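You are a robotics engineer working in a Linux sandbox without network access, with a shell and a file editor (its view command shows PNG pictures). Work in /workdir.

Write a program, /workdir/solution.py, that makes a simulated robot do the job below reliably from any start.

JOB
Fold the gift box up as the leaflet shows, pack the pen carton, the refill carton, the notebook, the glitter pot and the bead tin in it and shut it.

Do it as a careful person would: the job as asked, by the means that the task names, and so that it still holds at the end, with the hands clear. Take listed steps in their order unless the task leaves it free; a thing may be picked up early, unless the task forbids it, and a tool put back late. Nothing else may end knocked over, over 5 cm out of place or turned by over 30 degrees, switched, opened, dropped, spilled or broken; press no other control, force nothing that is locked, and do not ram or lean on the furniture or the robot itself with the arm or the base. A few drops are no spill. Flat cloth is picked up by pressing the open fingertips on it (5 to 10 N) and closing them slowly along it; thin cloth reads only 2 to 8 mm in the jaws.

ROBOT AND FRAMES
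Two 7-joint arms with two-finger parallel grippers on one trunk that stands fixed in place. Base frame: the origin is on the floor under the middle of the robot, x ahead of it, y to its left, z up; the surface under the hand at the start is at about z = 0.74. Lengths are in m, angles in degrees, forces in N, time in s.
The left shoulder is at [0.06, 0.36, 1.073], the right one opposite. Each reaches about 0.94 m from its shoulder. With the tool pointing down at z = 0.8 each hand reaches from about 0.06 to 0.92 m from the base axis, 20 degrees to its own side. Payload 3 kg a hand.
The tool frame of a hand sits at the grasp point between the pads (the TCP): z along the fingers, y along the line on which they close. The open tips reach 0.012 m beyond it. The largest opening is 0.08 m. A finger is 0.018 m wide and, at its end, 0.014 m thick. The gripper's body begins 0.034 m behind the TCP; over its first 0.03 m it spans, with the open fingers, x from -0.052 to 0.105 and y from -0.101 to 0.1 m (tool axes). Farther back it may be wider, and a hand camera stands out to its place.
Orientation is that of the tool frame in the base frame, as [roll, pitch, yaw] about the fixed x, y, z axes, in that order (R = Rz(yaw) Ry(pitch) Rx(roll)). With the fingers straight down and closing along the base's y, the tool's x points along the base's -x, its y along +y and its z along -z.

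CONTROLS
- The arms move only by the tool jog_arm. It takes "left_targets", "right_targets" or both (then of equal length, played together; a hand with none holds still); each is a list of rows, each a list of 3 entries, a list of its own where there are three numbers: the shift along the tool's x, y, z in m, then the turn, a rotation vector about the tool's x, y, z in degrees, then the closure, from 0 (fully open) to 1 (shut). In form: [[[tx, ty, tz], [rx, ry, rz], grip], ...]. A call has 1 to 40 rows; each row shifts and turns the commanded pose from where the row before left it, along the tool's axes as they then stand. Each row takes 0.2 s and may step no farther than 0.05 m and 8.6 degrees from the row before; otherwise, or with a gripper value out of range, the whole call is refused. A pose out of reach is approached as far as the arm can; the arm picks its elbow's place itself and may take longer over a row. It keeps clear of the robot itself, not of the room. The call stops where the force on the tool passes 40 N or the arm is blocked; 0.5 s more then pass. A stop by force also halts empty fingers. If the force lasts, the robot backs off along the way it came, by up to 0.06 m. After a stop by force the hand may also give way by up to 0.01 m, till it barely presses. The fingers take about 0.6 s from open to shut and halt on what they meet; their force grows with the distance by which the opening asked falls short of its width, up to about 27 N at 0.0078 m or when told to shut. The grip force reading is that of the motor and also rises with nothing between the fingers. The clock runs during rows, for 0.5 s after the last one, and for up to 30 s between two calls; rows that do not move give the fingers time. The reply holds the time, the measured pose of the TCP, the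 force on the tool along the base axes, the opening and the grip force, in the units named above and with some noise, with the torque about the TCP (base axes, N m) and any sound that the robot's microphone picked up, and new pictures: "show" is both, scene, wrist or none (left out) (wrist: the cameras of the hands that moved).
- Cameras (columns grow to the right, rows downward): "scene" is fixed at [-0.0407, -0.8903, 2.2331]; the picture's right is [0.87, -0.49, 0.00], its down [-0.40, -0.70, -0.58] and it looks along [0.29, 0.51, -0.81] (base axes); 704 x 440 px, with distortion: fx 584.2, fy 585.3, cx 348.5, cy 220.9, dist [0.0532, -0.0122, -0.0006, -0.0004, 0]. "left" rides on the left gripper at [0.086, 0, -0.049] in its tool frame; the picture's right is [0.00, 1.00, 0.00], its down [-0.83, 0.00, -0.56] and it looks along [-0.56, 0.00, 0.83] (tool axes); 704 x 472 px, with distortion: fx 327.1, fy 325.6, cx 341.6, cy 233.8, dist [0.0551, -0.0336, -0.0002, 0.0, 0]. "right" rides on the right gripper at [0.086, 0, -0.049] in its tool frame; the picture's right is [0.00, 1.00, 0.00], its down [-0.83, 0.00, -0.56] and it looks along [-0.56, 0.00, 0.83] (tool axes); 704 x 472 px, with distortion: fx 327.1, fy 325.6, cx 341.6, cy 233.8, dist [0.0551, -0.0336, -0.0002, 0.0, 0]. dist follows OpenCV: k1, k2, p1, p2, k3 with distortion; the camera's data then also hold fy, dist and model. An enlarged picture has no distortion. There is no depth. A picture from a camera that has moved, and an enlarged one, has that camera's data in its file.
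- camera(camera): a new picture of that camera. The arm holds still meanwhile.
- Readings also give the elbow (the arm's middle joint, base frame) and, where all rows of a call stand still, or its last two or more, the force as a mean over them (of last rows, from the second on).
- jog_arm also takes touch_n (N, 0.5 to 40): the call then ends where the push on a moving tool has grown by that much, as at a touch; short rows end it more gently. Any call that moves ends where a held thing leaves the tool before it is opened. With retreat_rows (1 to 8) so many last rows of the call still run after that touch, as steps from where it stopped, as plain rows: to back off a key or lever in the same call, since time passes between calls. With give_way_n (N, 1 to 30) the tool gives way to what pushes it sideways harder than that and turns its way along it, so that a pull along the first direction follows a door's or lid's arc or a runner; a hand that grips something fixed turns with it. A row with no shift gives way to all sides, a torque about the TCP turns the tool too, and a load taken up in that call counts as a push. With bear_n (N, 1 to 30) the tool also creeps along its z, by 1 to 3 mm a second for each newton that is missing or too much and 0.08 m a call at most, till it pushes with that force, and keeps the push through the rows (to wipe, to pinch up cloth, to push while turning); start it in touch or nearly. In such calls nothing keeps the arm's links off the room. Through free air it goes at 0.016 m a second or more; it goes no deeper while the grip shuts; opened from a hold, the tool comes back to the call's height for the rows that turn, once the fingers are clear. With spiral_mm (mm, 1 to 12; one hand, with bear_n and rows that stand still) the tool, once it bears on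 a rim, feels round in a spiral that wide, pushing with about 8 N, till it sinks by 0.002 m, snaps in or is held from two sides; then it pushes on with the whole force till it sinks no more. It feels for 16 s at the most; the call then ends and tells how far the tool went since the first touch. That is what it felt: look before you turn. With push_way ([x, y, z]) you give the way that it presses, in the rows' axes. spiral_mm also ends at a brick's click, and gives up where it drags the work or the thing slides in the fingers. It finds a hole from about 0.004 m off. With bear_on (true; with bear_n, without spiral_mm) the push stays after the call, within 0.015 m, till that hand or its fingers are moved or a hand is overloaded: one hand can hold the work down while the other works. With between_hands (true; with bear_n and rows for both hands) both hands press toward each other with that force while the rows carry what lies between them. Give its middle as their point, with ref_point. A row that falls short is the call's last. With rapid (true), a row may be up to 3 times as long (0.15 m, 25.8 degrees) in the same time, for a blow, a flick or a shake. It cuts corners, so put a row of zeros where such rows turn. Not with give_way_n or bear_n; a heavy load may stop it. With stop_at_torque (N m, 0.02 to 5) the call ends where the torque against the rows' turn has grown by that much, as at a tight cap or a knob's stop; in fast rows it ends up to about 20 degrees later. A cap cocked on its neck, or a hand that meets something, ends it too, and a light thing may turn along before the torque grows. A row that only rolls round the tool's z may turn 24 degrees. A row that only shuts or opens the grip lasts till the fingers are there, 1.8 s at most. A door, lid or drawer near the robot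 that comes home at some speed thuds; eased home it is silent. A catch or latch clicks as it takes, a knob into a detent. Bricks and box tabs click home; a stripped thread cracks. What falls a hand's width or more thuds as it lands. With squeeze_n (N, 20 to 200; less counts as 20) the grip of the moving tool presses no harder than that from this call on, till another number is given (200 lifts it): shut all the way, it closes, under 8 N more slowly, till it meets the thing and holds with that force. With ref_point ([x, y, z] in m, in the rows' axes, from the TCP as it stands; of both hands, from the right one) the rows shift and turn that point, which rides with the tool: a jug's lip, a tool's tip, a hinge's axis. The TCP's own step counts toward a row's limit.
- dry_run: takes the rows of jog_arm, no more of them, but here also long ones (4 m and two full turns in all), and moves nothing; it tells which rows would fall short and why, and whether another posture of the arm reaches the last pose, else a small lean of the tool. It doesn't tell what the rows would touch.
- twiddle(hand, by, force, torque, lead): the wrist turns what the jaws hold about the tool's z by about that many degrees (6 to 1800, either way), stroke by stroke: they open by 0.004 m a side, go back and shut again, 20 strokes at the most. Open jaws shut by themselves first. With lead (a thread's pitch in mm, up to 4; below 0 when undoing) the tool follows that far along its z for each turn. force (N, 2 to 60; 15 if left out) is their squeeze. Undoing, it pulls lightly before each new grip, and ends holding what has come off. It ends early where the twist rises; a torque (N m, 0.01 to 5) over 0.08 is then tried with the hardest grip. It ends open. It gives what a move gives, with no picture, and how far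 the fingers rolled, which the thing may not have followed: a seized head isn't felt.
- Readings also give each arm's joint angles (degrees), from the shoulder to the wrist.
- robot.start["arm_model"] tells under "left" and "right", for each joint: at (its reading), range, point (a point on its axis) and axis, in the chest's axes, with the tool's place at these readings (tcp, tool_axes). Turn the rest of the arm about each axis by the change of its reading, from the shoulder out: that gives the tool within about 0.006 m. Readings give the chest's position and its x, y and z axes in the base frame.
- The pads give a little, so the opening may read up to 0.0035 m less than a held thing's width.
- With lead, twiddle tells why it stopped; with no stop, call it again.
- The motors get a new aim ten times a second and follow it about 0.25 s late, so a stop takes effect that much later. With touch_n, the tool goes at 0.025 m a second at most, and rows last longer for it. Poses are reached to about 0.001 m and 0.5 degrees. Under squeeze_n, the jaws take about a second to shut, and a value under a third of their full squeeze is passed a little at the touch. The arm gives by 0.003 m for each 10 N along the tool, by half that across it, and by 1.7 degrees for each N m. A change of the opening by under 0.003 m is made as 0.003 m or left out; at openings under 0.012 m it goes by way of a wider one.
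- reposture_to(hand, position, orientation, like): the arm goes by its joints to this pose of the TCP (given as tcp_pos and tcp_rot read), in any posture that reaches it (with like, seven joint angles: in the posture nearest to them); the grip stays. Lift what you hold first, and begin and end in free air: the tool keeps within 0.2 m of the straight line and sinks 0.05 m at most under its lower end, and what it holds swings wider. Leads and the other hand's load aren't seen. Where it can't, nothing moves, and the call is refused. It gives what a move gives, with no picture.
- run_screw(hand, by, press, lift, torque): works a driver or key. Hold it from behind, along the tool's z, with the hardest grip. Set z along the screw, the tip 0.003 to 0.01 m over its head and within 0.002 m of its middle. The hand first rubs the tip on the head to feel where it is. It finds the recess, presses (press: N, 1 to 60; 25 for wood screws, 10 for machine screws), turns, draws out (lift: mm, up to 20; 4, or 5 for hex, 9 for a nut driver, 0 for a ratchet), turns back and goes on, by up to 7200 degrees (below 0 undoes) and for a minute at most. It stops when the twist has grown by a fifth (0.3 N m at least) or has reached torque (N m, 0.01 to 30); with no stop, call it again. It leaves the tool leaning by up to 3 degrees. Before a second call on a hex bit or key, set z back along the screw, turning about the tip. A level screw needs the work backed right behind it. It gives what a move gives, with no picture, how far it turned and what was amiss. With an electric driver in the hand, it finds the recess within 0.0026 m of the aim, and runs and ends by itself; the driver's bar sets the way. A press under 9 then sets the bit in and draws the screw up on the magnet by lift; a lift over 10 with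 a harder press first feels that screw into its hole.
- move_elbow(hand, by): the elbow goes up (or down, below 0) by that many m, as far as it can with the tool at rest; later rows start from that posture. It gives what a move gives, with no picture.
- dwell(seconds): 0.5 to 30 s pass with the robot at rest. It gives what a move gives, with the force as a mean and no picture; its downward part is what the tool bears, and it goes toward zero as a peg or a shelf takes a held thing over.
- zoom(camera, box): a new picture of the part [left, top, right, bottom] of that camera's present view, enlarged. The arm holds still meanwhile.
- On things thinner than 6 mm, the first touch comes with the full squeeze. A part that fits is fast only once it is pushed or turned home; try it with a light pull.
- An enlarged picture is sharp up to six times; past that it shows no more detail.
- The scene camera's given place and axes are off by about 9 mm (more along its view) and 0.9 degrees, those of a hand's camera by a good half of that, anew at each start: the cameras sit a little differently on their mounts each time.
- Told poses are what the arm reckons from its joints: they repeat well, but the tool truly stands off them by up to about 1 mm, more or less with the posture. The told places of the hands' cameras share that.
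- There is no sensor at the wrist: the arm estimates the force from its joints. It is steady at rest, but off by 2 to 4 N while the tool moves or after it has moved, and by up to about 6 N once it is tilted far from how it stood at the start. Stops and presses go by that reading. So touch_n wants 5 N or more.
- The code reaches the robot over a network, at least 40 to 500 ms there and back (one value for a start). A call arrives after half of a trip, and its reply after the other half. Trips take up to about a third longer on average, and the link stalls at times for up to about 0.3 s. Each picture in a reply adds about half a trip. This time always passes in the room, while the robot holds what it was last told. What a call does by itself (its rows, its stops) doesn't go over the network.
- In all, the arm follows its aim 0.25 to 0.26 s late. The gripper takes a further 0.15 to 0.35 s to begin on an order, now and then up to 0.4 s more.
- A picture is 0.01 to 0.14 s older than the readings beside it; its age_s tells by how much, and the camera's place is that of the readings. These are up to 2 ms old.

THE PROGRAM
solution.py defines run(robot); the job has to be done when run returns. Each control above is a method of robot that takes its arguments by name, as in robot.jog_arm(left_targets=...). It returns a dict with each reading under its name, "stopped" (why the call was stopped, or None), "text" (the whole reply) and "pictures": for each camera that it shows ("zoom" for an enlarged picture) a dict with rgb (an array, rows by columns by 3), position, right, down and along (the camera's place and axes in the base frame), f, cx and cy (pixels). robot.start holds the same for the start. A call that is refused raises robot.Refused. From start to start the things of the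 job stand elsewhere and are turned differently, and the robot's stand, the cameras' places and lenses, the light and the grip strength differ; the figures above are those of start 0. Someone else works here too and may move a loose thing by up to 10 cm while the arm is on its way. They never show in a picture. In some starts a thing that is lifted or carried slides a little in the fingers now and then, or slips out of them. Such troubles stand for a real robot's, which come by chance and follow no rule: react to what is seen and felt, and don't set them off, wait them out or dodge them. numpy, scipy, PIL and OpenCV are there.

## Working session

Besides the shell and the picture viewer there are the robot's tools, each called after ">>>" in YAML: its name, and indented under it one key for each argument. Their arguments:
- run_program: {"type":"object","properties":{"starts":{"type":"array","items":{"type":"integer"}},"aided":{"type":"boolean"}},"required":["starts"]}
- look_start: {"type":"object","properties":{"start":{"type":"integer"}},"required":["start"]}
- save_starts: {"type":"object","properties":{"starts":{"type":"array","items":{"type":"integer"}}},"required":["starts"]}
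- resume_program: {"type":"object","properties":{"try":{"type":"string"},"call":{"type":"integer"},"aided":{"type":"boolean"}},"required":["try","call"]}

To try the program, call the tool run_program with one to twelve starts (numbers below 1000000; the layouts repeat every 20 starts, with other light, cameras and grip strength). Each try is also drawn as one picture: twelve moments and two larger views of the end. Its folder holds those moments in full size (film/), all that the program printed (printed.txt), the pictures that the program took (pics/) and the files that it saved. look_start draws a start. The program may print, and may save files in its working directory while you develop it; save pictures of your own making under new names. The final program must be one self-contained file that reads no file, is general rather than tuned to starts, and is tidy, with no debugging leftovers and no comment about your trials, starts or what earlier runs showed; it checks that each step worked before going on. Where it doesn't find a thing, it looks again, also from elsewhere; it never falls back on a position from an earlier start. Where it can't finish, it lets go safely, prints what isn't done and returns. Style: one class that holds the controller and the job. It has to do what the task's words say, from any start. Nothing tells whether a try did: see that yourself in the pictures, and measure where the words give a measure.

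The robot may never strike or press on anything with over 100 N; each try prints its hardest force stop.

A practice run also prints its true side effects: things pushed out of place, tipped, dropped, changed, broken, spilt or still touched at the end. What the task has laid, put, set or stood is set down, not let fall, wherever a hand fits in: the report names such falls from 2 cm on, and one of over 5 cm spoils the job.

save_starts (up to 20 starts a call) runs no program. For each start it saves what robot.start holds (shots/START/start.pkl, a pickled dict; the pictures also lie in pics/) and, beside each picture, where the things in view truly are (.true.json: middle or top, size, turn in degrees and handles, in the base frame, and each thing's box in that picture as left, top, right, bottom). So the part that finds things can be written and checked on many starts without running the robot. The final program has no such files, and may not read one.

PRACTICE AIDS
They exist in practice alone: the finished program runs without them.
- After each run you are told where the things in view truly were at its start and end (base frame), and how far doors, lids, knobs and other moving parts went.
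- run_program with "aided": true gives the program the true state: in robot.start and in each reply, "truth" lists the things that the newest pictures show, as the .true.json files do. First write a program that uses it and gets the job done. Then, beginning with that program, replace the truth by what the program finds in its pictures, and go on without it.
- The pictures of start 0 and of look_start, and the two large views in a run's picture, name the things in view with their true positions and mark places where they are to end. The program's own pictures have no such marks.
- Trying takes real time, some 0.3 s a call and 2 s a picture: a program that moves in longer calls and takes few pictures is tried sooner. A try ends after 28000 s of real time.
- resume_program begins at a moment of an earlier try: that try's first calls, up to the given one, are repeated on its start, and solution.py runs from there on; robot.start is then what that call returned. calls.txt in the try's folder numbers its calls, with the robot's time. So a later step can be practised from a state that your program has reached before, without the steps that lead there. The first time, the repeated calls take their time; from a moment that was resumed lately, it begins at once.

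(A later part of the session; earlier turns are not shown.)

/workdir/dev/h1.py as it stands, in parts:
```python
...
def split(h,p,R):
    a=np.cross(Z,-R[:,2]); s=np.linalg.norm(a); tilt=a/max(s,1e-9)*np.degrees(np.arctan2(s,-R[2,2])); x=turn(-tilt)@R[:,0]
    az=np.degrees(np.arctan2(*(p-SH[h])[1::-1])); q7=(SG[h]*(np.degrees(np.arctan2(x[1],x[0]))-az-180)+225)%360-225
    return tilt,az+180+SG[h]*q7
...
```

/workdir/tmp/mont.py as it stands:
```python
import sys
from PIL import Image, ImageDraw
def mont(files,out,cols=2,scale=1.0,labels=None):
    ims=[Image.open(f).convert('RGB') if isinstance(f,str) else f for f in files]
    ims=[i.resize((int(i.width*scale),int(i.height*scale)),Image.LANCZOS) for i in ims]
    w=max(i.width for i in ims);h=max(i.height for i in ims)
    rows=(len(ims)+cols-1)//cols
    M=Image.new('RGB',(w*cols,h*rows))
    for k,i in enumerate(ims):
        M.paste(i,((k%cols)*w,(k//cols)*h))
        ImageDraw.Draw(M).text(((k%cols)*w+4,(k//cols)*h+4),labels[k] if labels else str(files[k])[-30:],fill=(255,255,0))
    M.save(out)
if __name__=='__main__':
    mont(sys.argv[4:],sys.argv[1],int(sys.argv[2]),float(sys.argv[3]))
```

>>> run_program:
  starts: [13,33,53,73,93,113]
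  aided: true

```text
start 13: the program ran to its end; ended at 112 s after 55 calls; force stops 0; side effects: none; picture: runs/119_start13/film.png
truly, at the start (base frame, m): gift box middle [0.584, -0.045, 0.741], turned 148.0 degrees; pen carton middle [0.555, 0.315, 0.768], turned 116.0 degrees; gift box inside top [0.583, -0.046, 0.743], turned 148.0 degrees; refill carton middle [0.61, 0.333, 0.766], turned 119.0 degrees; notebook middle [0.71, 0.343, 0.766], turned 122.0 degrees; glitter pot middle [0.644, 0.414, 0.767], turned 118.0 degrees; bead tin middle [0.71, 0.449, 0.767], turned 118.0 degrees; gift box right back ear middle [0.422, -0.087, 0.741], turned to 0.0 degrees (shut 90.0, open 0.0); gift box right side middle [0.485, 0.016, 0.741], turned to 0.0 degrees (shut 90.0, open 0.0); gift box back wall middle [0.521, -0.148, 0.741], turned to -0.0 degrees (shut 90.0, open 0.0); gift box right lid wing middle [0.368, -0.194, 0.741], turned to 0.0 degrees (shut 90.0, open 0.0); gift box lid middle [0.46, -0.246, 0.741], turned to -0.0 degrees (shut 90.0, open 0.0); gift box right front ear middle [0.549, 0.12, 0.741], turned to -0.0 degrees (shut 90.0, open 0.0); gift box left back ear middle [0.619, -0.208, 0.741], turned to 0.0 degrees (shut 90.0, open 0.0); gift box left side middle [0.682, -0.106, 0.741], turned to -0.0 degrees (shut 90.0, open 0.0); gift box front wall middle [0.647, 0.058, 0.741], turned to -0.0 degrees (shut 90.0, open 0.0)
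truly, at the end (base frame, m): gift box middle [0.584, -0.045, 0.741], turned 148.0 degrees; pen carton middle [0.555, 0.315, 0.768], turned 116.0 degrees; gift box inside top [0.583, -0.046, 0.743], turned 148.0 degrees; refill carton middle [0.61, 0.333, 0.766], turned 119.0 degrees; notebook middle [0.71, 0.343, 0.766], turned 122.0 degrees; glitter pot middle [0.644, 0.414, 0.767], turned 118.0 degrees; bead tin middle [0.71, 0.449, 0.767], turned 118.0 degrees; gift box right side middle [0.485, 0.016, 0.741], turned to 0.0 degrees (shut 90.0, open 0.0); gift box right front ear middle [0.549, 0.12, 0.741], turned to -0.0 degrees (shut 90.0, open 0.0); gift box front wall middle [0.647, 0.058, 0.741], turned to -0.0 degrees (shut 90.0, open 0.0); gift box wall top middle [0.661, 0.081, 0.741], turned to -0.0 degrees (shut 90.0, open 0.0); gift box inner wall middle [0.675, 0.104, 0.741], turned to 0.0 degrees (shut 90.0, open 0.0); gift box right back ear middle [0.422, -0.087, 0.741], turned to 0.0 degrees (shut 90.0, open 0.0); gift box back wall middle [0.521, -0.148, 0.741], turned to -0.0 degrees (shut 90.0, open 0.0); gift box left side middle [0.682, -0.106, 0.741], turned to -0.0 degrees (shut 90.0, open 0.0); gift box left front ear middle [0.746, -0.001, 0.741], turned to -0.0 degrees (shut 90.0, open 0.0)
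truly, parts that move: gift box right back ear turns from 90 (shut) to 0 (open) degrees: 0 at the start, 0 to 0 on the way, 0 at the end; gift box right side turns from 90 (shut) to 0 (open) degrees: 0 at the start, 0 to 0 on the way, 0 at the end; gift box back wall turns from 90 (shut) to 0 (open) degrees: -0 at the start, -0 to -0 on the way, -0 at the end; gift box right lid wing turns from 90 (shut) to 0 (open) degrees: 0 at the start, 0 to 0 on the way, 0 at the end; gift box lid turns from 90 (shut) to 0 (open) degrees: -0 at the start, -0 to -0 on the way, -0 at the end; gift box right front ear turns from 90 (shut) to 0 (open) degrees: -0 at the start, -0 to -0 on the way, -0 at the end; gift box left back ear turns from 90 (shut) to 0 (open) degrees: 0 at the start, 0 to 0 on the way, 0 at the end; gift box left side turns from 90 (shut) to 0 (open) degrees: -0 at the start, -0 to -0 on the way, -0 at the end
(451, -6, -5) none 326/19/27 311/76/32 331/69/38 309/77/31 331/69/38 327/20/27
(451, -6, -5) after 328/19/27 311/76/32 UP 310/76/32 331/69/38 310/77/31 330/69/38 327/19/27
(451, -6, -5) both 326/19/27 UP 326/19/27 311/76/32 UP 311/76/32 330/70/38 310/78/31 331/70/38 327/19/27
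(509, -137, -5) none 348/-14/31 398/-5/9 450/-6/12 398/-6/7 450/-7/12 351/-14/31
(509, -137, -5) after 349/-13/31 397/-5/9 UP 281/63/23 306/63/28 282/63/21 309/62/28 281/12/31
(509, -137, -5) both 349/-14/31 UP 330/-7/30 381/7/8 UP 266/68/25 293/67/30 266/68/24 294/66/30 274/16/31
end 87 MB 55 112 rt 92

start 33: the program ran to its end; ended at 98 s after 55 calls; force stops 0; side effects: none; picture: runs/119_start33/film.png
truly, at the start (base frame, m): gift box middle [0.584, -0.045, 0.741], turned 148.0 degrees; pen carton middle [0.555, 0.315, 0.768], turned 116.0 degrees; gift box inside top [0.583, -0.047, 0.743], turned 148.0 degrees; refill carton middle [0.61, 0.333, 0.766], turned 119.0 degrees; notebook middle [0.71, 0.343, 0.766], turned 122.0 degrees; glitter pot middle [0.644, 0.413, 0.767], turned 118.0 degrees; bead tin middle [0.71, 0.449, 0.767], turned 118.0 degrees; order board middle [0.648, 0.364, 0.749], turned 118.0 degrees; gift box front wall middle [0.647, 0.058, 0.741], turned to -0.0 degrees (shut 90.0, open 0.0); gift box right side middle [0.485, 0.015, 0.741], turned to 0.0 degrees (shut 90.0, open 0.0); gift box wall top middle [0.661, 0.081, 0.741], turned to -0.0 degrees (shut 90.0, open 0.0); gift box left side middle [0.682, -0.106, 0.741], turned to -0.0 degrees (shut 90.0, open 0.0); gift box right front ear middle [0.549, 0.12, 0.741], turned to -0.0 degrees (shut 90.0, open 0.0); gift box inner wall middle [0.675, 0.104, 0.741], turned to 0.0 degrees (shut 90.0, open 0.0); gift box back wall middle [0.52, -0.148, 0.741], turned to -0.0 degrees (shut 90.0, open 0.0); gift box left front ear middle [0.746, -0.001, 0.741], turned to -0.0 degrees (shut 90.0, open 0.0)
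truly, at the end (base frame, m): gift box middle [0.584, -0.045, 0.741], turned 148.0 degrees; pen carton middle [0.555, 0.315, 0.768], turned 116.0 degrees; gift box inside top [0.583, -0.047, 0.743], turned 148.0 degrees; refill carton middle [0.61, 0.333, 0.766], turned 119.0 degrees; notebook middle [0.71, 0.343, 0.766], turned 122.0 degrees; glitter pot middle [0.644, 0.413, 0.767], turned 118.0 degrees; bead tin middle [0.71, 0.449, 0.767], turned 118.0 degrees; gift box right front ear middle [0.549, 0.12, 0.741], turned to -0.0 degrees (shut 90.0, open 0.0); gift box right side middle [0.485, 0.015, 0.741], turned to 0.0 degrees (shut 90.0, open 0.0); gift box right back ear middle [0.422, -0.087, 0.741], turned to 0.0 degrees (shut 90.0, open 0.0); gift box front wall middle [0.647, 0.058, 0.741], turned to -0.0 degrees (shut 90.0, open 0.0); gift box wall top middle [0.661, 0.081, 0.741], turned to -0.0 degrees (shut 90.0, open 0.0); gift box inner wall middle [0.675, 0.104, 0.741], turned to 0.0 degrees (shut 90.0, open 0.0); gift box lid flap middle [0.402, -0.341, 0.741], turned to 0.0 degrees (shut 90.0, open 0.0); gift box left lid wing middle [0.548, -0.305, 0.741], turned to 0.0 degrees (shut 90.0, open 0.0); order board middle [0.648, 0.364, 0.749], turned 118.0 degrees
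truly, parts that move: gift box front wall turns from 90 (shut) to 0 (open) degrees: -0 at the start, -0 to -0 on the way, -0 at the end; gift box right side turns from 90 (shut) to 0 (open) degrees: 0 at the start, 0 to 0 on the way, 0 at the end; gift box wall top turns from 90 (shut) to 0 (open) degrees: -0 at the start, -0 to -0 on the way, -0 at the end; gift box left side turns from 90 (shut) to 0 (open) degrees: -0 at the start, -0 to -0 on the way, -0 at the end; gift box right front ear turns from 90 (shut) to 0 (open) degrees: -0 at the start, -0 to -0 on the way, -0 at the end; gift box inner wall turns from 90 (shut) to 0 (open) degrees: 0 at the start, 0 to 0 on the way, 0 at the end; gift box back wall turns from 90 (shut) to 0 (open) degrees: -0 at the start, -0 to -0 on the way, -0 at the end; gift box left front ear turns from 90 (shut) to 0 (open) degrees: -0 at the start, -0 to -0 on the way, -0 at the end
(468, -130, -5) none 298/11/27 303/65/17 327/65/24 302/66/16 324/65/24 297/11/28
(468, -130, -5) after 298/11/27 302/65/17 UP 283/71/21 307/70/28 282/72/20 308/70/27 291/14/28
(468, -130, -5) both 294/12/27 UP 294/12/27 302/66/17 UP 283/71/21 306/70/27 281/72/20 308/70/27 291/14/28
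(412, -7, 2) none 350/19/22 282/95/34 323/85/36 272/97/35 323/85/36 348/19/22
(412, -7, 2) after 347/20/22 285/95/33 UP 284/95/33 322/85/36 271/98/35 323/85/36 348/20/22
(412, -7, 2) both 348/19/22 UP 347/19/22 283/95/34 UP 283/95/34 323/85/36 269/98/35 322/85/36 349/19/22
end 87 MB 55 98 rt 82

start 53: the program ran to its end; ended at 108 s after 55 calls; force stops 0; side effects: none; picture: runs/119_start53/film.png
truly, at the start (base frame, m): gift box middle [0.584, -0.045, 0.741], turned 148.0 degrees; pen carton middle [0.555, 0.315, 0.768], turned 116.0 degrees; gift box inside top [0.583, -0.047, 0.743], turned 148.0 degrees; refill carton middle [0.61, 0.333, 0.766], turned 119.0 degrees; notebook middle [0.71, 0.343, 0.766], turned 122.0 degrees; glitter pot middle [0.644, 0.413, 0.767], turned 118.0 degrees; bead tin middle [0.71, 0.449, 0.767], turned 118.0 degrees; gift box right side middle [0.485, 0.015, 0.741], turned to 0.0 degrees (shut 90.0, open 0.0); gift box right back ear middle [0.422, -0.087, 0.741], turned to 0.0 degrees (shut 90.0, open 0.0); gift box back wall middle [0.52, -0.148, 0.741], turned to -0.0 degrees (shut 90.0, open 0.0); order board middle [0.648, 0.364, 0.749], turned 118.0 degrees; gift box right lid wing middle [0.368, -0.194, 0.741], turned to 0.0 degrees (shut 90.0, open 0.0); gift box right front ear middle [0.549, 0.12, 0.741], turned to -0.0 degrees (shut 90.0, open 0.0); gift box lid middle [0.46, -0.246, 0.741], turned to -0.0 degrees (shut 90.0, open 0.0); gift box front wall middle [0.647, 0.058, 0.741], turned to -0.0 degrees (shut 90.0, open 0.0); gift box left side middle [0.682, -0.106, 0.741], turned to -0.0 degrees (shut 90.0, open 0.0)
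truly, at the end (base frame, m): gift box middle [0.584, -0.045, 0.741], turned 148.0 degrees; pen carton middle [0.555, 0.315, 0.768], turned 116.0 degrees; gift box inside top [0.583, -0.047, 0.743], turned 148.0 degrees; refill carton middle [0.61, 0.333, 0.766], turned 119.0 degrees; notebook middle [0.71, 0.343, 0.766], turned 122.0 degrees; glitter pot middle [0.644, 0.413, 0.767], turned 118.0 degrees; bead tin middle [0.71, 0.449, 0.767], turned 118.0 degrees; gift box right side middle [0.485, 0.015, 0.741], turned to 0.0 degrees (shut 90.0, open 0.0); gift box right back ear middle [0.422, -0.087, 0.741], turned to 0.0 degrees (shut 90.0, open 0.0); gift box right front ear middle [0.549, 0.12, 0.741], turned to -0.0 degrees (shut 90.0, open 0.0); gift box front wall middle [0.647, 0.058, 0.741], turned to -0.0 degrees (shut 90.0, open 0.0); gift box back wall middle [0.52, -0.148, 0.741], turned to -0.0 degrees (shut 90.0, open 0.0); gift box wall top middle [0.661, 0.081, 0.741], turned to -0.0 degrees (shut 90.0, open 0.0); gift box right lid wing middle [0.368, -0.194, 0.741], turned to 0.0 degrees (shut 90.0, open 0.0); gift box inner wall middle [0.675, 0.104, 0.741], turned to 0.0 degrees (shut 90.0, open 0.0); gift box lid flap middle [0.402, -0.341, 0.741], turned to 0.0 degrees (shut 90.0, open 0.0)
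truly, parts that move: gift box right side turns from 90 (shut) to 0 (open) degrees: 0 at the start, 0 to 0 on the way, 0 at the end; gift box right back ear turns from 90 (shut) to 0 (open) degrees: 0 at the start, 0 to 0 on the way, 0 at the end; gift box back wall turns from 90 (shut) to 0 (open) degrees: -0 at the start, -0 to -0 on the way, -0 at the end; gift box right lid wing turns from 90 (shut) to 0 (open) degrees: 0 at the start, 0 to 0 on the way, 0 at the end; gift box right front ear turns from 90 (shut) to 0 (open) degrees: -0 at the start, -0 to -0 on the way, -0 at the end; gift box lid turns from 90 (shut) to 0 (open) degrees: -0 at the start, -0 to -0 on the way, -0 at the end; gift box front wall turns from 90 (shut) to 0 (open) degrees: -0 at the start, -0 to -0 on the way, -0 at the end; gift box left side turns from 90 (shut) to 0 (open) degrees: -0 at the start, -0 to -0 on the way, -0 at the end
(360, -3, -3) none 375/13/22 288/94/35 345/81/34 267/98/38 349/81/34 375/13/22
(360, -3, -3) after 375/12/22 288/95/34 UP 288/95/34 346/81/33 266/98/37 349/81/33 376/12/22
(360, -3, -3) both 374/12/22 UP 374/12/22 289/95/34 UP 289/95/34 348/81/33 266/99/37 351/81/33 376/11/22
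(379, -119, -5) none 304/19/23 252/93/26 285/88/31 246/96/26 285/88/30 304/19/23
(379, -119, -5) after 304/18/23 252/94/26 UP 252/94/26 285/88/30 246/96/26 286/88/30 305/19/23
(379, -119, -5) both 305/18/23 UP 305/18/23 252/94/25 UP 252/94/25 286/89/30 246/97/25 286/89/30 304/18/23
end 87 MB 55 108 rt 89

start 73: the program ran to its end; ended at 111 s after 55 calls; force stops 0; side effects: none; picture: runs/119_start73/film.png
truly, at the start (base frame, m): gift box middle [0.584, -0.045, 0.741], turned 148.0 degrees; pen carton middle [0.555, 0.315, 0.768], turned 116.0 degrees; gift box inside top [0.583, -0.047, 0.743], turned 148.0 degrees; refill carton middle [0.61, 0.333, 0.766], turned 119.0 degrees; notebook middle [0.71, 0.343, 0.766], turned 122.0 degrees; glitter pot middle [0.644, 0.413, 0.767], turned 118.0 degrees; bead tin middle [0.71, 0.449, 0.767], turned 118.0 degrees; gift box right side middle [0.485, 0.015, 0.741], turned to 0.0 degrees (shut 90.0, open 0.0); gift box back wall middle [0.52, -0.148, 0.741], turned to -0.0 degrees (shut 90.0, open 0.0); gift box right back ear middle [0.422, -0.087, 0.741], turned to 0.0 degrees (shut 90.0, open 0.0); gift box front wall middle [0.647, 0.058, 0.741], turned to -0.0 degrees (shut 90.0, open 0.0); gift box left side middle [0.682, -0.106, 0.741], turned to -0.0 degrees (shut 90.0, open 0.0); gift box right front ear middle [0.549, 0.12, 0.741], turned to -0.0 degrees (shut 90.0, open 0.0); gift box left back ear middle [0.619, -0.208, 0.741], turned to 0.0 degrees (shut 90.0, open 0.0); gift box wall top middle [0.661, 0.081, 0.741], turned to -0.0 degrees (shut 90.0, open 0.0); gift box lid middle [0.46, -0.246, 0.741], turned to -0.0 degrees (shut 90.0, open 0.0)
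truly, at the end (base frame, m): gift box middle [0.584, -0.045, 0.741], turned 148.0 degrees; pen carton middle [0.555, 0.315, 0.768], turned 116.0 degrees; gift box inside top [0.583, -0.047, 0.743], turned 148.0 degrees; refill carton middle [0.61, 0.333, 0.766], turned 119.0 degrees; notebook middle [0.71, 0.343, 0.766], turned 122.0 degrees; glitter pot middle [0.644, 0.413, 0.767], turned 118.0 degrees; bead tin middle [0.71, 0.449, 0.767], turned 118.0 degrees; gift box right side middle [0.485, 0.015, 0.741], turned to 0.0 degrees (shut 90.0, open 0.0); gift box right back ear middle [0.422, -0.087, 0.741], turned to 0.0 degrees (shut 90.0, open 0.0); gift box right front ear middle [0.549, 0.12, 0.741], turned to -0.0 degrees (shut 90.0, open 0.0); gift box back wall middle [0.52, -0.148, 0.741], turned to -0.0 degrees (shut 90.0, open 0.0); gift box right lid wing middle [0.368, -0.194, 0.741], turned to 0.0 degrees (shut 90.0, open 0.0); gift box front wall middle [0.647, 0.058, 0.741], turned to -0.0 degrees (shut 90.0, open 0.0); gift box wall top middle [0.661, 0.081, 0.741], turned to -0.0 degrees (shut 90.0, open 0.0); gift box inner wall middle [0.675, 0.104, 0.741], turned to 0.0 degrees (shut 90.0, open 0.0); gift box lid flap middle [0.402, -0.341, 0.741], turned to 0.0 degrees (shut 90.0, open 0.0)
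truly, parts that move: gift box right side turns from 90 (shut) to 0 (open) degrees: 0 at the start, 0 to 0 on the way, 0 at the end; gift box back wall turns from 90 (shut) to 0 (open) degrees: -0 at the start, -0 to -0 on the way, -0 at the end; gift box right back ear turns from 90 (shut) to 0 (open) degrees: 0 at the start, 0 to 0 on the way, 0 at the end; gift box front wall turns from 90 (shut) to 0 (open) degrees: -0 at the start, -0 to -0 on the way, -0 at the end; gift box left side turns from 90 (shut) to 0 (open) degrees: -0 at the start, -0 to -0 on the way, -0 at the end; gift box right front ear turns from 90 (shut) to 0 (open) degrees: -0 at the start, -0 to -0 on the way, -0 at the end; gift box left back ear turns from 90 (shut) to 0 (open) degrees: 0 at the start, 0 to 0 on the way, 0 at the end; gift box wall top turns from 90 (shut) to 0 (open) degrees: -0 at the start, -0 to -0 on the way, -0 at the end
(447, -40, 0) none 320/21/24 276/88/32 306/82/36 271/91/32 305/82/36 319/21/25
(447, -40, 0) after 319/20/24 280/88/30 UP 279/88/30 307/81/35 271/91/31 306/81/35 320/20/24
(447, -40, 0) both 320/21/24 UP 320/20/24 275/89/31 UP 276/89/31 305/82/35 270/91/31 306/82/35 320/21/24
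(369, -132, -5) none 300/19/22 248/96/24 282/91/29 242/99/24 282/91/29 301/19/22
(369, -132, -5) after 300/20/21 248/96/24 UP 248/96/24 281/91/29 242/99/24 281/91/29 301/20/22
(369, -132, -5) both 300/20/21 UP 300/20/21 248/97/24 UP 248/97/24 281/92/29 241/100/24 282/92/29 300/21/21
end 87 MB 55 111 rt 93

start 93: the program ran to its end; ended at 111 s after 55 calls; force stops 0; side effects: none; picture: runs/119_start93/film.png
truly, at the start (base frame, m): gift box middle [0.584, -0.045, 0.741], turned 148.0 degrees; pen carton middle [0.555, 0.315, 0.768], turned 116.0 degrees; gift box inside top [0.583, -0.046, 0.743], turned 148.0 degrees; refill carton middle [0.61, 0.333, 0.766], turned 119.0 degrees; notebook middle [0.71, 0.343, 0.766], turned 122.0 degrees; glitter pot middle [0.644, 0.414, 0.767], turned 118.0 degrees; bead tin middle [0.71, 0.449, 0.767], turned 118.0 degrees; gift box right back ear middle [0.422, -0.087, 0.741], turned to 0.0 degrees (shut 90.0, open 0.0); gift box right side middle [0.485, 0.016, 0.741], turned to 0.0 degrees (shut 90.0, open 0.0); gift box back wall middle [0.521, -0.148, 0.741], turned to -0.0 degrees (shut 90.0, open 0.0); gift box right lid wing middle [0.368, -0.194, 0.741], turned to 0.0 degrees (shut 90.0, open 0.0); gift box lid middle [0.46, -0.246, 0.741], turned to -0.0 degrees (shut 90.0, open 0.0); gift box right front ear middle [0.549, 0.12, 0.741], turned to -0.0 degrees (shut 90.0, open 0.0); gift box left back ear middle [0.619, -0.208, 0.741], turned to 0.0 degrees (shut 90.0, open 0.0); gift box front wall middle [0.647, 0.058, 0.741], turned to -0.0 degrees (shut 90.0, open 0.0); gift box left side middle [0.682, -0.106, 0.741], turned to -0.0 degrees (shut 90.0, open 0.0)
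truly, at the end (base frame, m): gift box middle [0.584, -0.045, 0.741], turned 148.0 degrees; pen carton middle [0.555, 0.315, 0.768], turned 116.0 degrees; gift box inside top [0.583, -0.046, 0.743], turned 148.0 degrees; refill carton middle [0.61, 0.333, 0.766], turned 119.0 degrees; notebook middle [0.71, 0.343, 0.766], turned 122.0 degrees; glitter pot middle [0.644, 0.414, 0.767], turned 118.0 degrees; bead tin middle [0.71, 0.449, 0.767], turned 118.0 degrees; gift box right front ear middle [0.549, 0.12, 0.741], turned to -0.0 degrees (shut 90.0, open 0.0); gift box front wall middle [0.647, 0.058, 0.741], turned to -0.0 degrees (shut 90.0, open 0.0); gift box wall top middle [0.661, 0.081, 0.741], turned to -0.0 degrees (shut 90.0, open 0.0); gift box inner wall middle [0.675, 0.104, 0.741], turned to 0.0 degrees (shut 90.0, open 0.0); gift box right side middle [0.485, 0.016, 0.741], turned to 0.0 degrees (shut 90.0, open 0.0); gift box left front ear middle [0.746, -0.001, 0.741], turned to -0.0 degrees (shut 90.0, open 0.0); gift box left side middle [0.682, -0.106, 0.741], turned to -0.0 degrees (shut 90.0, open 0.0); gift box right back ear middle [0.422, -0.087, 0.741], turned to 0.0 degrees (shut 90.0, open 0.0); gift box back wall middle [0.521, -0.148, 0.741], turned to -0.0 degrees (shut 90.0, open 0.0)
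truly, parts that move: gift box right back ear turns from 90 (shut) to 0 (open) degrees: 0 at the start, 0 to 0 on the way, 0 at the end; gift box right side turns from 90 (shut) to 0 (open) degrees: 0 at the start, 0 to 0 on the way, 0 at the end; gift box back wall turns from 90 (shut) to 0 (open) degrees: -0 at the start, -0 to -0 on the way, -0 at the end; gift box right lid wing turns from 90 (shut) to 0 (open) degrees: 0 at the start, 0 to 0 on the way, 0 at the end; gift box lid turns from 90 (shut) to 0 (open) degrees: -0 at the start, -0 to -0 on the way, -0 at the end; gift box right front ear turns from 90 (shut) to 0 (open) degrees: -0 at the start, -0 to -0 on the way, -0 at the end; gift box left back ear turns from 90 (shut) to 0 (open) degrees: 0 at the start, 0 to 0 on the way, 0 at the end; gift box front wall turns from 90 (shut) to 0 (open) degrees: -0 at the start, -0 to -0 on the way, -0 at the end
(401, -59, 0) none 321/23/22 279/96/27 308/89/32 273/99/27 308/89/32 322/24/22
(401, -59, 0) after 322/23/22 280/96/27 UP 280/96/27 309/89/32 275/98/27 308/88/32 322/24/22
(401, -59, 0) both 322/23/22 UP 322/23/22 280/96/26 UP 280/96/26 309/89/32 274/99/26 309/89/31 322/23/22
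(574, -84, 0) none 348/-7/32 407/9/12 451/8/15 409/7/11 452/7/15 351/-8/31
(574, -84, 0) after 350/-7/31 409/8/11 UP 272/68/31 298/67/35 272/69/29 300/66/35 277/19/33
(574, -84, 0) both 350/-7/31 UP 324/1/31 362/34/15 UP 286/64/28 311/63/32 283/66/27 310/64/33 282/16/32
end 87 MB 55 111 rt 93

start 113: the program ran to its end; ended at 104 s after 55 calls; force stops 0; side effects: none; picture: runs/119_start113/film.png
truly, at the start (base frame, m): gift box middle [0.584, -0.045, 0.741], turned 148.0 degrees; pen carton middle [0.555, 0.315, 0.768], turned 116.0 degrees; gift box inside top [0.583, -0.046, 0.743], turned 148.0 degrees; refill carton middle [0.61, 0.333, 0.766], turned 119.0 degrees; notebook middle [0.71, 0.343, 0.766], turned 122.0 degrees; glitter pot middle [0.644, 0.414, 0.767], turned 118.0 degrees; bead tin middle [0.71, 0.449, 0.767], turned 118.0 degrees; gift box right side middle [0.485, 0.016, 0.741], turned to 0.0 degrees (shut 90.0, open 0.0); gift box right back ear middle [0.422, -0.087, 0.741], turned to 0.0 degrees (shut 90.0, open 0.0); gift box back wall middle [0.521, -0.148, 0.741], turned to -0.0 degrees (shut 90.0, open 0.0); gift box right front ear middle [0.549, 0.12, 0.741], turned to -0.0 degrees (shut 90.0, open 0.0); gift box right lid wing middle [0.368, -0.194, 0.741], turned to 0.0 degrees (shut 90.0, open 0.0); gift box front wall middle [0.647, 0.058, 0.741], turned to -0.0 degrees (shut 90.0, open 0.0); gift box lid middle [0.46, -0.246, 0.741], turned to -0.0 degrees (shut 90.0, open 0.0); gift box left side middle [0.682, -0.106, 0.741], turned to -0.0 degrees (shut 90.0, open 0.0); gift box left back ear middle [0.619, -0.208, 0.741], turned to 0.0 degrees (shut 90.0, open 0.0)
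truly, at the end (base frame, m): gift box middle [0.584, -0.045, 0.741], turned 148.0 degrees; pen carton middle [0.555, 0.315, 0.768], turned 116.0 degrees; gift box inside top [0.583, -0.046, 0.743], turned 148.0 degrees; refill carton middle [0.61, 0.333, 0.766], turned 119.0 degrees; notebook middle [0.71, 0.343, 0.766], turned 122.0 degrees; glitter pot middle [0.644, 0.414, 0.767], turned 118.0 degrees; bead tin middle [0.71, 0.449, 0.767], turned 118.0 degrees; gift box right front ear middle [0.549, 0.12, 0.741], turned to -0.0 degrees (shut 90.0, open 0.0); gift box inner wall middle [0.675, 0.104, 0.741], turned to 0.0 degrees (shut 90.0, open 0.0); gift box wall top middle [0.661, 0.081, 0.741], turned to -0.0 degrees (shut 90.0, open 0.0); gift box front wall middle [0.647, 0.058, 0.741], turned to -0.0 degrees (shut 90.0, open 0.0); gift box right side middle [0.485, 0.016, 0.741], turned to 0.0 degrees (shut 90.0, open 0.0); order board middle [0.648, 0.364, 0.749], turned 118.0 degrees; gift box left front ear middle [0.746, -0.001, 0.741], turned to -0.0 degrees (shut 90.0, open 0.0); gift box lid flap middle [0.402, -0.341, 0.741], turned to 0.0 degrees (shut 90.0, open 0.0); gift box left lid wing middle [0.549, -0.304, 0.741], turned to 0.0 degrees (shut 90.0, open 0.0)
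truly, parts that move: gift box right side turns from 90 (shut) to 0 (open) degrees: 0 at the start, 0 to 0 on the way, 0 at the end; gift box right back ear turns from 90 (shut) to 0 (open) degrees: 0 at the start, 0 to 0 on the way, 0 at the end; gift box back wall turns from 90 (shut) to 0 (open) degrees: -0 at the start, -0 to -0 on the way, -0 at the end; gift box right front ear turns from 90 (shut) to 0 (open) degrees: -0 at the start, -0 to -0 on the way, -0 at the end; gift box right lid wing turns from 90 (shut) to 0 (open) degrees: 0 at the start, 0 to 0 on the way, 0 at the end; gift box front wall turns from 90 (shut) to 0 (open) degrees: -0 at the start, -0 to -0 on the way, -0 at the end; gift box lid turns from 90 (shut) to 0 (open) degrees: -0 at the start, -0 to -0 on the way, -0 at the end; gift box left side turns from 90 (shut) to 0 (open) degrees: -0 at the start, -0 to -0 on the way, -0 at the end
(389, -93, -7) none 309/21/24 272/87/27 298/81/33 267/89/27 299/81/33 309/21/24
(389, -93, -7) after 309/21/24 259/90/30 UP 260/90/30 291/83/34 253/92/30 292/83/34 310/21/24
(389, -93, -7) both 310/20/24 UP 310/20/24 259/90/30 UP 259/90/30 293/83/34 253/92/29 293/83/34 311/20/24
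(544, 3, 2) none 330/14/29 338/67/27 355/64/34 341/68/26 356/64/34 332/13/29
(544, 3, 2) after 331/13/29 341/66/27 UP 341/66/27 358/63/34 344/66/26 357/63/34 333/14/29
(544, 3, 2) both 333/14/28 UP 333/14/28 340/67/27 UP 291/76/35 316/71/40 291/77/35 318/71/40 310/21/30
end 87 MB 55 104 rt 91
```

```bash
cd /workdir; sed -n 152,264p src/e_job.py; grep -n "def fold_wing" -A70 src/e_job.py
```

```text
        def arc(angle, out=0):
            return on_card((edge + out, angle)) - (0, rise - ground - 0.4)

        angles = np.arange(430 / length, peak + 1, 3)
        self.move(hand, [toe(arc(angle), (-0.85 * push, min(angle / 8, 2.5))) for angle in angles], 30)
        rest = 0.6 * (peak - 14)
        way = [toe(arc(peak + k * (rest - peak)), (-push * (1 - k), 0)) for k in (0.25, 0.5, 0.75, 1)]
        self.move(hand, way + [toe(arc(rest, 5)), toe((edge + 5, 30)), self.backed(toe((edge + 5, 40)), 20)], 50)
        self.measure(**{name: (0, rest + 16)})

    def sweep(self, name, at, hand, length, peak, stiffening=0, overhang=0):
        """Push a panel that stands off the table over to peak, let the crease set, and let the panel spring back."""
        start = self.angle[name]
        edge = on_card((length, start))
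        gap, lever = edge[1] - max(6.2, edge[1] - 9), length - 10

        def torque(angle):
            return min(12 * (angle - start), 190) + stiffening * max(0, angle - 134)

        self.travel(hand, at((edge[0] + 4, min(edge[1] - gap, lever))), 40 + edge[1])
        way = []
        for angle in np.arange(start, 88, 5):
            out, top = on_card((length, angle))
            z, push = min(top - gap, lever), torque(angle) / length / (along(angle) @ (0.35, 1))
            way.append(at((out - overhang * max(top - z, 0) * (angle < 75), z), (-push, 0.35 * push * (angle < 65))))
        for angle in [*range(92, peak - 3, 6), peak]:
            way.append(at(on_card((lever, angle)), torque(angle) / lever * across(angle), over=True))
        self.move(hand, way, 50)
        self.wait(5)
        out = on_card((length, min(0.6 * (peak - 14), 88)))[0] + 5
        way = [at(on_card((lever, a)), over=True) for a in range(peak - 10, 90, -10)]
        self.move(hand, way + [at((out, lever)), self.backed(at((out, 58)), 10), self.backed(at((out, 66)), 35)], 100)
        self.measure(**{name: (0, 110)})

    def stand_up(self, name, pad, length, holds, peak, least, stiffening=0, back=0):
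        """Fold a side or a wing upright. The other hand holds the card: at one spot for prying, at another after."""
        def at(spot, push=None, over=False):
            return self.backed(self.at(pad, spot, push, x=8.5 * over, pitch=16), back)

        swept = False
        for _ in range(9):
            if self.angle[name] >= least:
                return
            swept = bool(self.angle[name] >= OFF_TABLE[swept])
            self.hold(OTHER[pad.hand], *holds[swept])
            if swept:
                self.sweep(name, at, pad.hand, length, peak, stiffening)
                peak += 2
            else:
                self.pry(name, pad, length, 22 + 670 / length)
        raise Failed(f'the {name} does not stand up')

    def fold_side(self, sx):
        hand = 'right' if sx > 0 else 'left'
        y = SIGN[hand]
        if sx > 0:
            self.make_room('far side')
        pad = Pad(hand, (91.5 * sx, (68 - 2 * sx) * y), (sx, 0), (0, y))
        holds = ((22 * sx, -68 * y), 22), ((38, -80), 10) if sx < 0 else ((-16, 80), 0)
        self.stand_up(f'{SIDE[sx]} side', pad, 47.5, holds, 148, 76, stiffening=16, back=8)
        self.angle.update({f'{SIDE[sx]} {end} ear': -11 for end in END.values()})
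        self.rest(hand)

    def turn_ear(self, hand, sx, sy):
        """Sweep an ear into the tray with the outer finger."""
        name = f'{SIDE[sx]} {END[sy]} ear'
        rise, inward = vec(sx * along(86)[0], 0, along(86)[1]), vec(-sx * along(86)[1], 0, along(86)[0])
        root, end, axes = vec(91.5 * sx, 93.3 * sy, HALF), vec(0, sy, 0), tool((0, sy), (0, 12 * sy))
        corners = np.array([(x, np.sign(axes[0, 1] * sx) * (25 + y), -z) for x in (-9, 9)
                            for y, z in ((0, 0), (0, 16), (14, 0), (22, 32))]) @ axes.T
        way = []
        for angle in [*range(-36, 160, 12), 160]:
            cos, sin = along(angle)
            face, tips = sin * end - cos * inward, root + 20 * rise + 38 * (cos * end + sin * inward)
            tips, level = vec(tips[0] - 32 * sx, tips[1], 15), unit(face * (1, 1, 0))
            tips += level * (HALF - ((tips + corners - root) @ face).min()) / (level @ face)
            way.append(self.pose(hand, tips, axes, opening=50))
        self.travel(hand, way[max(0, int(self.angle[name] // 12))], 75)
        self.move(hand, way[max(0, int(self.angle[name] // 12)):], 80)
        if sy < 0:
            self.wait(4)
        self.move(hand, way[-2:7:-1] + [way[8]._replace(position=way[8].position + 48 * UP)], 120)
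        self.angle[name] = 97 if sy < 0 else 79

    def fold_ears(self, sy):
        hand = 'left' if sy > 0 else 'right'
        if sy < 0:
            self.make_room('tray')
        self.hold(OTHER[hand], (0, -70 * sy), push=18)
        names = {sx: f'{SIDE[sx]} {END[sy]} ear' for sx in SIDE}
        for sx, name in names.items():
            if self.angle[name] < 66:
                self.turn_ear(hand, sx, sy)
        if sy > 0:
            for sx in SIDE:
                at = partial(self.at, Pad(hand, (91.5 * sx, 66), (sx, 0), (0, 1)), pitch=10)
                self.travel(hand, at((24, 36)), 75)
                self.move(hand, [at((1.5, 36), (-3, 0)), at((24, 36)), at((24, 62))], 50)
        self.rest(hand)
        self.measure(**{name: (-10, 130) for name in names.values()})
        if min(self.angle[name] for name in names.values()) < 66:
            raise Failed('an ear does not stay in')

    def on_inner(self, wall, curl, length=45.3, off=-HALF):
        """A spot on the inner wall, where the front wall is folded so far and the two creases above it by curl more."""
        top, inner = self.angle['wall top'] + 0.55 * curl, self.angle['inner wall'] + 0.45 * curl
        return on_card((48.2, wall), (6.5, top), (length, inner), off=off)

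    def gauge_front(self, variants=({},)):
        """Measure the front wall from above: from the side, the camera would see it edge on."""
        self.travel('left', self.pose('left', (0, 150, 130), tool((-1, 0)), opening=60), 130)
        self.measure(variants, **{'front wall': (0, 62)})

349:    def fold_wing(self, sx):
350-        self.make_room(f'{SIDE[sx]} wing')
351-        pad = Pad('right', (87 * sx, -290), (sx, 0), (0, -1))
352-        self.stand_up(f'{SIDE[sx]} wing', pad, 39.5, (((10 * sx, -165), 23), ((-16 * sx, -168), 10)), 153, 86)
353-
354-    def fold_flap(self):
355-        """Crease the flap only so far that it stays springy: its rub on the inner wall keeps the lid down."""
356-        def at(spot, push=(0, 0), over=False):
357-            return self.pose('right', (0, -327.6 - spot[0], spot[1]), tool((0, -1), (0, -14)), (-9, 0, 12), 50,
358-                             vec(0, -push[0], push[1]))
359-
360-        self.swing_elbow_out()
361-        self.hold('left', (0, -180), 10)
362-        swept = False
363-        for _ in range(9):
364-            if self.angle['flap'] >= 55:
365-                return
366-            swept = bool(self.angle['flap'] >= OFF_TABLE[swept])
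367-            if swept:
368-                self.sweep('flap', at, 'right', 39.4, 112, overhang=0.25)
369-            else:
370-                self.pry('flap', Pad('right', (0, -327.6), (0, -1), (-1, 0)), 39.4, 44, 50)
371-        raise Failed('the flap does not stand up')
372-
373-    def raise_lid(self):
374-        """Crease the back wall and the lid, and leave the lid leaning open."""
375-        pad, flap = Pad('right', (0, -96.5), (0, -1), (-1, 0)), self.angle['flap']
376-        if self.angle['back wall'] >= 25:
377-            return
378-        self.make_room('lid')
379-        self.hold('left', (0, 50), push=18)
380-
381-        def pinch(total, opening, above=0):
382-            fold = min(total / 2, 22)
383-            spot = on_card((48, total - fold), (183.1, fold), (22 + above, flap), off=0)
384-            return self.at(pad, spot, opening=opening, y=0, lean=90 - total - flap)
385-
386-        self.travel('right', pinch(0, 30))
387-        self.move('right', [pinch(0, 0)] * 4)
388-        if self.width('right') < 1:
389-            self.move('right', [pinch(0, 30)] * 2 + [pinch(0, 30, 40)])
390-            raise Failed('the flap is not between the fingers')
391-        self.move('right', [pinch(total, 0) for total in range(4, 49, 4)], 100)
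392-        self.wait(3)
393-        way = [pinch(total, 0) for total in (40, 32, 24, 18)]
394-        self.move('right', way + [pinch(18, 40)] * 3 + [pinch(18, 40, 40)], 100)
395-
396-        def push(wall, fold, force=0):
397-            lean, total = np.interp(wall, (8, 50, 90), (10, 35, 40)), wall + fold
398-            spot, point = on_card((48, wall), (165, fold)), (-9, 0, 12)
399-            if total + lean < 90:
400-                spot, point = on_card((48, wall), (184, fold), off=-1), (-9, 0, -6)
401-            way = force * across(total)
402-            return self.pose('right', (0, -96.5 - spot[0], spot[1]), tool((0, -1), (0, -lean)), point, 60,
403-                             vec(0, -way[0], way[1]))
404-
405-        self.travel('right', self.backed(push(5, 4), 35), 130)
406-        self.move('right', [push(5, 4)] + [push(wall, min(wall, 22), 1) for wall in range(6, 87, 4)], 100)
407-        self.wait(4)
408-        self.move('right', [push(wall, np.interp(wall, (45, 85), (5, 20))) for wall in range(80, 30, -6)], 100)
409-        self.move('right', [self.shifted('right', spin(self.box[2]) @ (0, -40, 0))])
410-        self.angle['lid'] = 8
411-        self.let_go()
412-        self.rest('left')
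413-        self.measure(**{'back wall': (0, 60)})
414-        if self.angle['back wall'] < 25:
415-            raise Failed('the lid does not stay up')
```

```bash
cd /workdir; ls runs/117_start169/ runs/117_start169/film; python3 - <<'E'
import re,glob,json,os
for st in (169,154,167):
    L=[l.split() for l in open(f'runs/117_start{st}/calls.txt')]
    print(st, [ (l[0],l[1],l[3]) for l in L if l[3] in('dwell','reposture_to','move_elbow')][-16:])
E
head -3 runs/117_start169/calls.txt; grep -c . runs/117_start169/calls.txt; grep -n stop runs/117_start169/calls.txt
```

```text
runs/117_start169/:
calls.txt
film
film.png
pics
printed.txt
solution.py

runs/117_start169/film:
00_0s.png
01_37s.png
02_81s.png
03_104s.png
04_147s.png
05_187s.png
06_268s.png
07_335s.png
08_462s.png
09_575s.png
10_748s.png
11_824s.png
169 [('47', '103.6', 'dwell'), ('91', '176.7', 'dwell'), ('105', '200.8', 'dwell'), ('109', '216.6', 'dwell'), ('156', '304.3', 'dwell'), ('231', '433.0', 'dwell'), ('263', '484.1', 'dwell'), ('302', '549.6', 'dwell'), ('316', '574.9', 'dwell'), ('320', '593.8', 'dwell'), ('411', '758.3', 'move_elbow'), ('413', '762.7', 'move_elbow'), ('425', '794.9', 'dwell'), ('436', '814.8', 'dwell')]
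154 [('47', '100.8', 'dwell'), ('91', '171.9', 'dwell'), ('116', '211.1', 'dwell'), ('120', '225.2', 'dwell'), ('167', '311.2', 'dwell'), ('242', '436.1', 'dwell'), ('285', '502.7', 'dwell'), ('336', '582.6', 'dwell'), ('350', '607.8', 'dwell'), ('354', '626.5', 'dwell'), ('443', '781.7', 'move_elbow'), ('445', '785.6', 'move_elbow'), ('457', '817.6', 'dwell'), ('468', '837.2', 'dwell')]
167 [('59', '129.4', 'dwell'), ('115', '228.6', 'dwell'), ('129', '254.7', 'dwell'), ('133', '269.6', 'dwell'), ('180', '363.5', 'dwell'), ('231', '464.4', 'dwell'), ('275', '539.5', 'dwell'), ('300', '588.8', 'dwell'), ('314', '616.1', 'dwell'), ('318', '636.5', 'dwell'), ('417', '834.2', 'move_elbow'), ('419', '838.9', 'move_elbow'), ('434', '872.8', 'move_elbow'), ('436', '876.4', 'move_elbow'), ('448', '908.5', 'dwell'), ('459', '930.1', 'dwell')]
1 2.7 s jog_arm
2 2.9 s camera
3 3.2 s camera
444
```

```bash
cd /workdir; sed -n 266,303p runs/117_start169/calls.txt | tr '\n' ';'; echo; sed -n 417,436p runs/117_start167/calls.txt | tr '\n' ';'; echo; ls runs/117_start169/pics | grep png | tr '\n' ' ' | cut -c1500-3300; echo;  ls runs/117_start167/pics | grep png | tail -24| tr '\n' ' '
```

```text
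266 487.5 s camera;267 489.5 s jog_arm;268 490.9 s jog_arm;269 491.1 s camera;270 491.4 s camera;271 492.6 s jog_arm;272 494.9 s jog_arm;273 495.8 s jog_arm;274 500.0 s jog_arm;275 500.2 s camera;276 500.5 s camera;277 501.5 s jog_arm;278 503.0 s jog_arm;279 504.9 s jog_arm;280 507.4 s jog_arm;281 508.9 s jog_arm;282 512.0 s jog_arm;283 514.7 s jog_arm;284 514.9 s camera;285 515.1 s camera;286 519.9 s jog_arm;287 522.4 s jog_arm;288 525.4 s jog_arm;289 527.1 s jog_arm;290 527.2 s camera;291 527.5 s camera;292 527.9 s camera;293 528.2 s camera;294 532.2 s jog_arm;295 532.4 s camera;296 532.6 s camera;297 534.0 s jog_arm;298 536.3 s jog_arm;299 537.2 s jog_arm;300 539.3 s jog_arm;301 544.0 s jog_arm;302 549.6 s dwell;303 551.9 s jog_arm;
417 834.2 s move_elbow;418 836.8 s jog_arm;419 838.9 s move_elbow;420 841.1 s jog_arm;421 846.6 s jog_arm;422 851.2 s jog_arm;423 854.1 s jog_arm;424 856.3 s jog_arm;425 858.6 s jog_arm;426 863.8 s jog_arm;427 864.1 s camera;428 864.5 s camera;429 867.0 s camera;430 867.4 s camera;431 870.6 s jog_arm;432 870.9 s camera;433 871.3 s camera;434 872.8 s move_elbow;435 875.4 s jog_arm;436 876.4 s move_elbow;
_left.png 402_right.png 407_left.png 413_left.png 415_left.png 420_left.png 421_right.png 426_left.png 428_left.png 434_left.png 435_right.png 440_left.png 442_left.png 447_left.png 448_right.png 454_left.png 456_left.png 458_left.png 459_right.png 480_left.png 481_right.png 482_left.png 483_right.png 490_left.png 491_right.png 492_left.png 493_right.png 

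439_left.png 440_right.png 446_left.png 448_left.png 453_left.png 454_right.png 459_left.png 461_left.png 463_left.png 464_right.png 476_left.png 477_right.png 478_left.png 479_right.png 481_left.png 482_right.png 503_left.png 504_right.png 505_left.png 506_right.png 513_left.png 514_right.png 515_left.png 516_right.png 
```

```bash
cd /workdir; cat > tmp/pic.py <<'E'
import sys,glob,subprocess
run=sys.argv[1]; want=list(map(int,sys.argv[2:]))
cams=[int(l.split()[0]) for l in open(f'/workdir/runs/{run}/calls.txt') if l.split()[3] in('camera','zoom')]
pics=sorted(p for p in glob.glob(f'/workdir/runs/{run}/pics/*.png') if '/000_' not in p)
assert len(cams)==len(pics),(len(cams),len(pics))
print(' '.join(pics[cams.index(c)] for c in want))
E
python3 tmp/pic.py 117_start169 276 285 291 293; python3 tmp/pic.py 117_start167 427 428;  python3 tmp/mont.py tmp/m.png 2 0.9 $(python3 tmp/pic.py 117_start169 285 291) $(python3 tmp/pic.py 117_start167 427 428); cat $(python3 tmp/pic.py 117_start169 285 | sed s/png/json/)
```

```text
/workdir/runs/117_start169/pics/317_right.png /workdir/runs/117_start169/pics/327_right.png /workdir/runs/117_start169/pics/333_right.png /workdir/runs/117_start169/pics/335_right.png
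/workdir/runs/117_start167/pics/476_left.png /workdir/runs/117_start167/pics/477_right.png
{"position": [0.3885, -0.3643, 0.8158], "right": [0.109, 0.9934, 0.0361], "down": [0.6286, -0.0971, 0.7717], "along": [0.7701, -0.0615, -0.6351], "f": 327.1, "cx": 341.6, "cy": 233.8, "fy": 325.6, "dist": [0.0551, -0.0336, -0.0002, 0.0, 0], "model": "radial", "age_s": 0.043}
```

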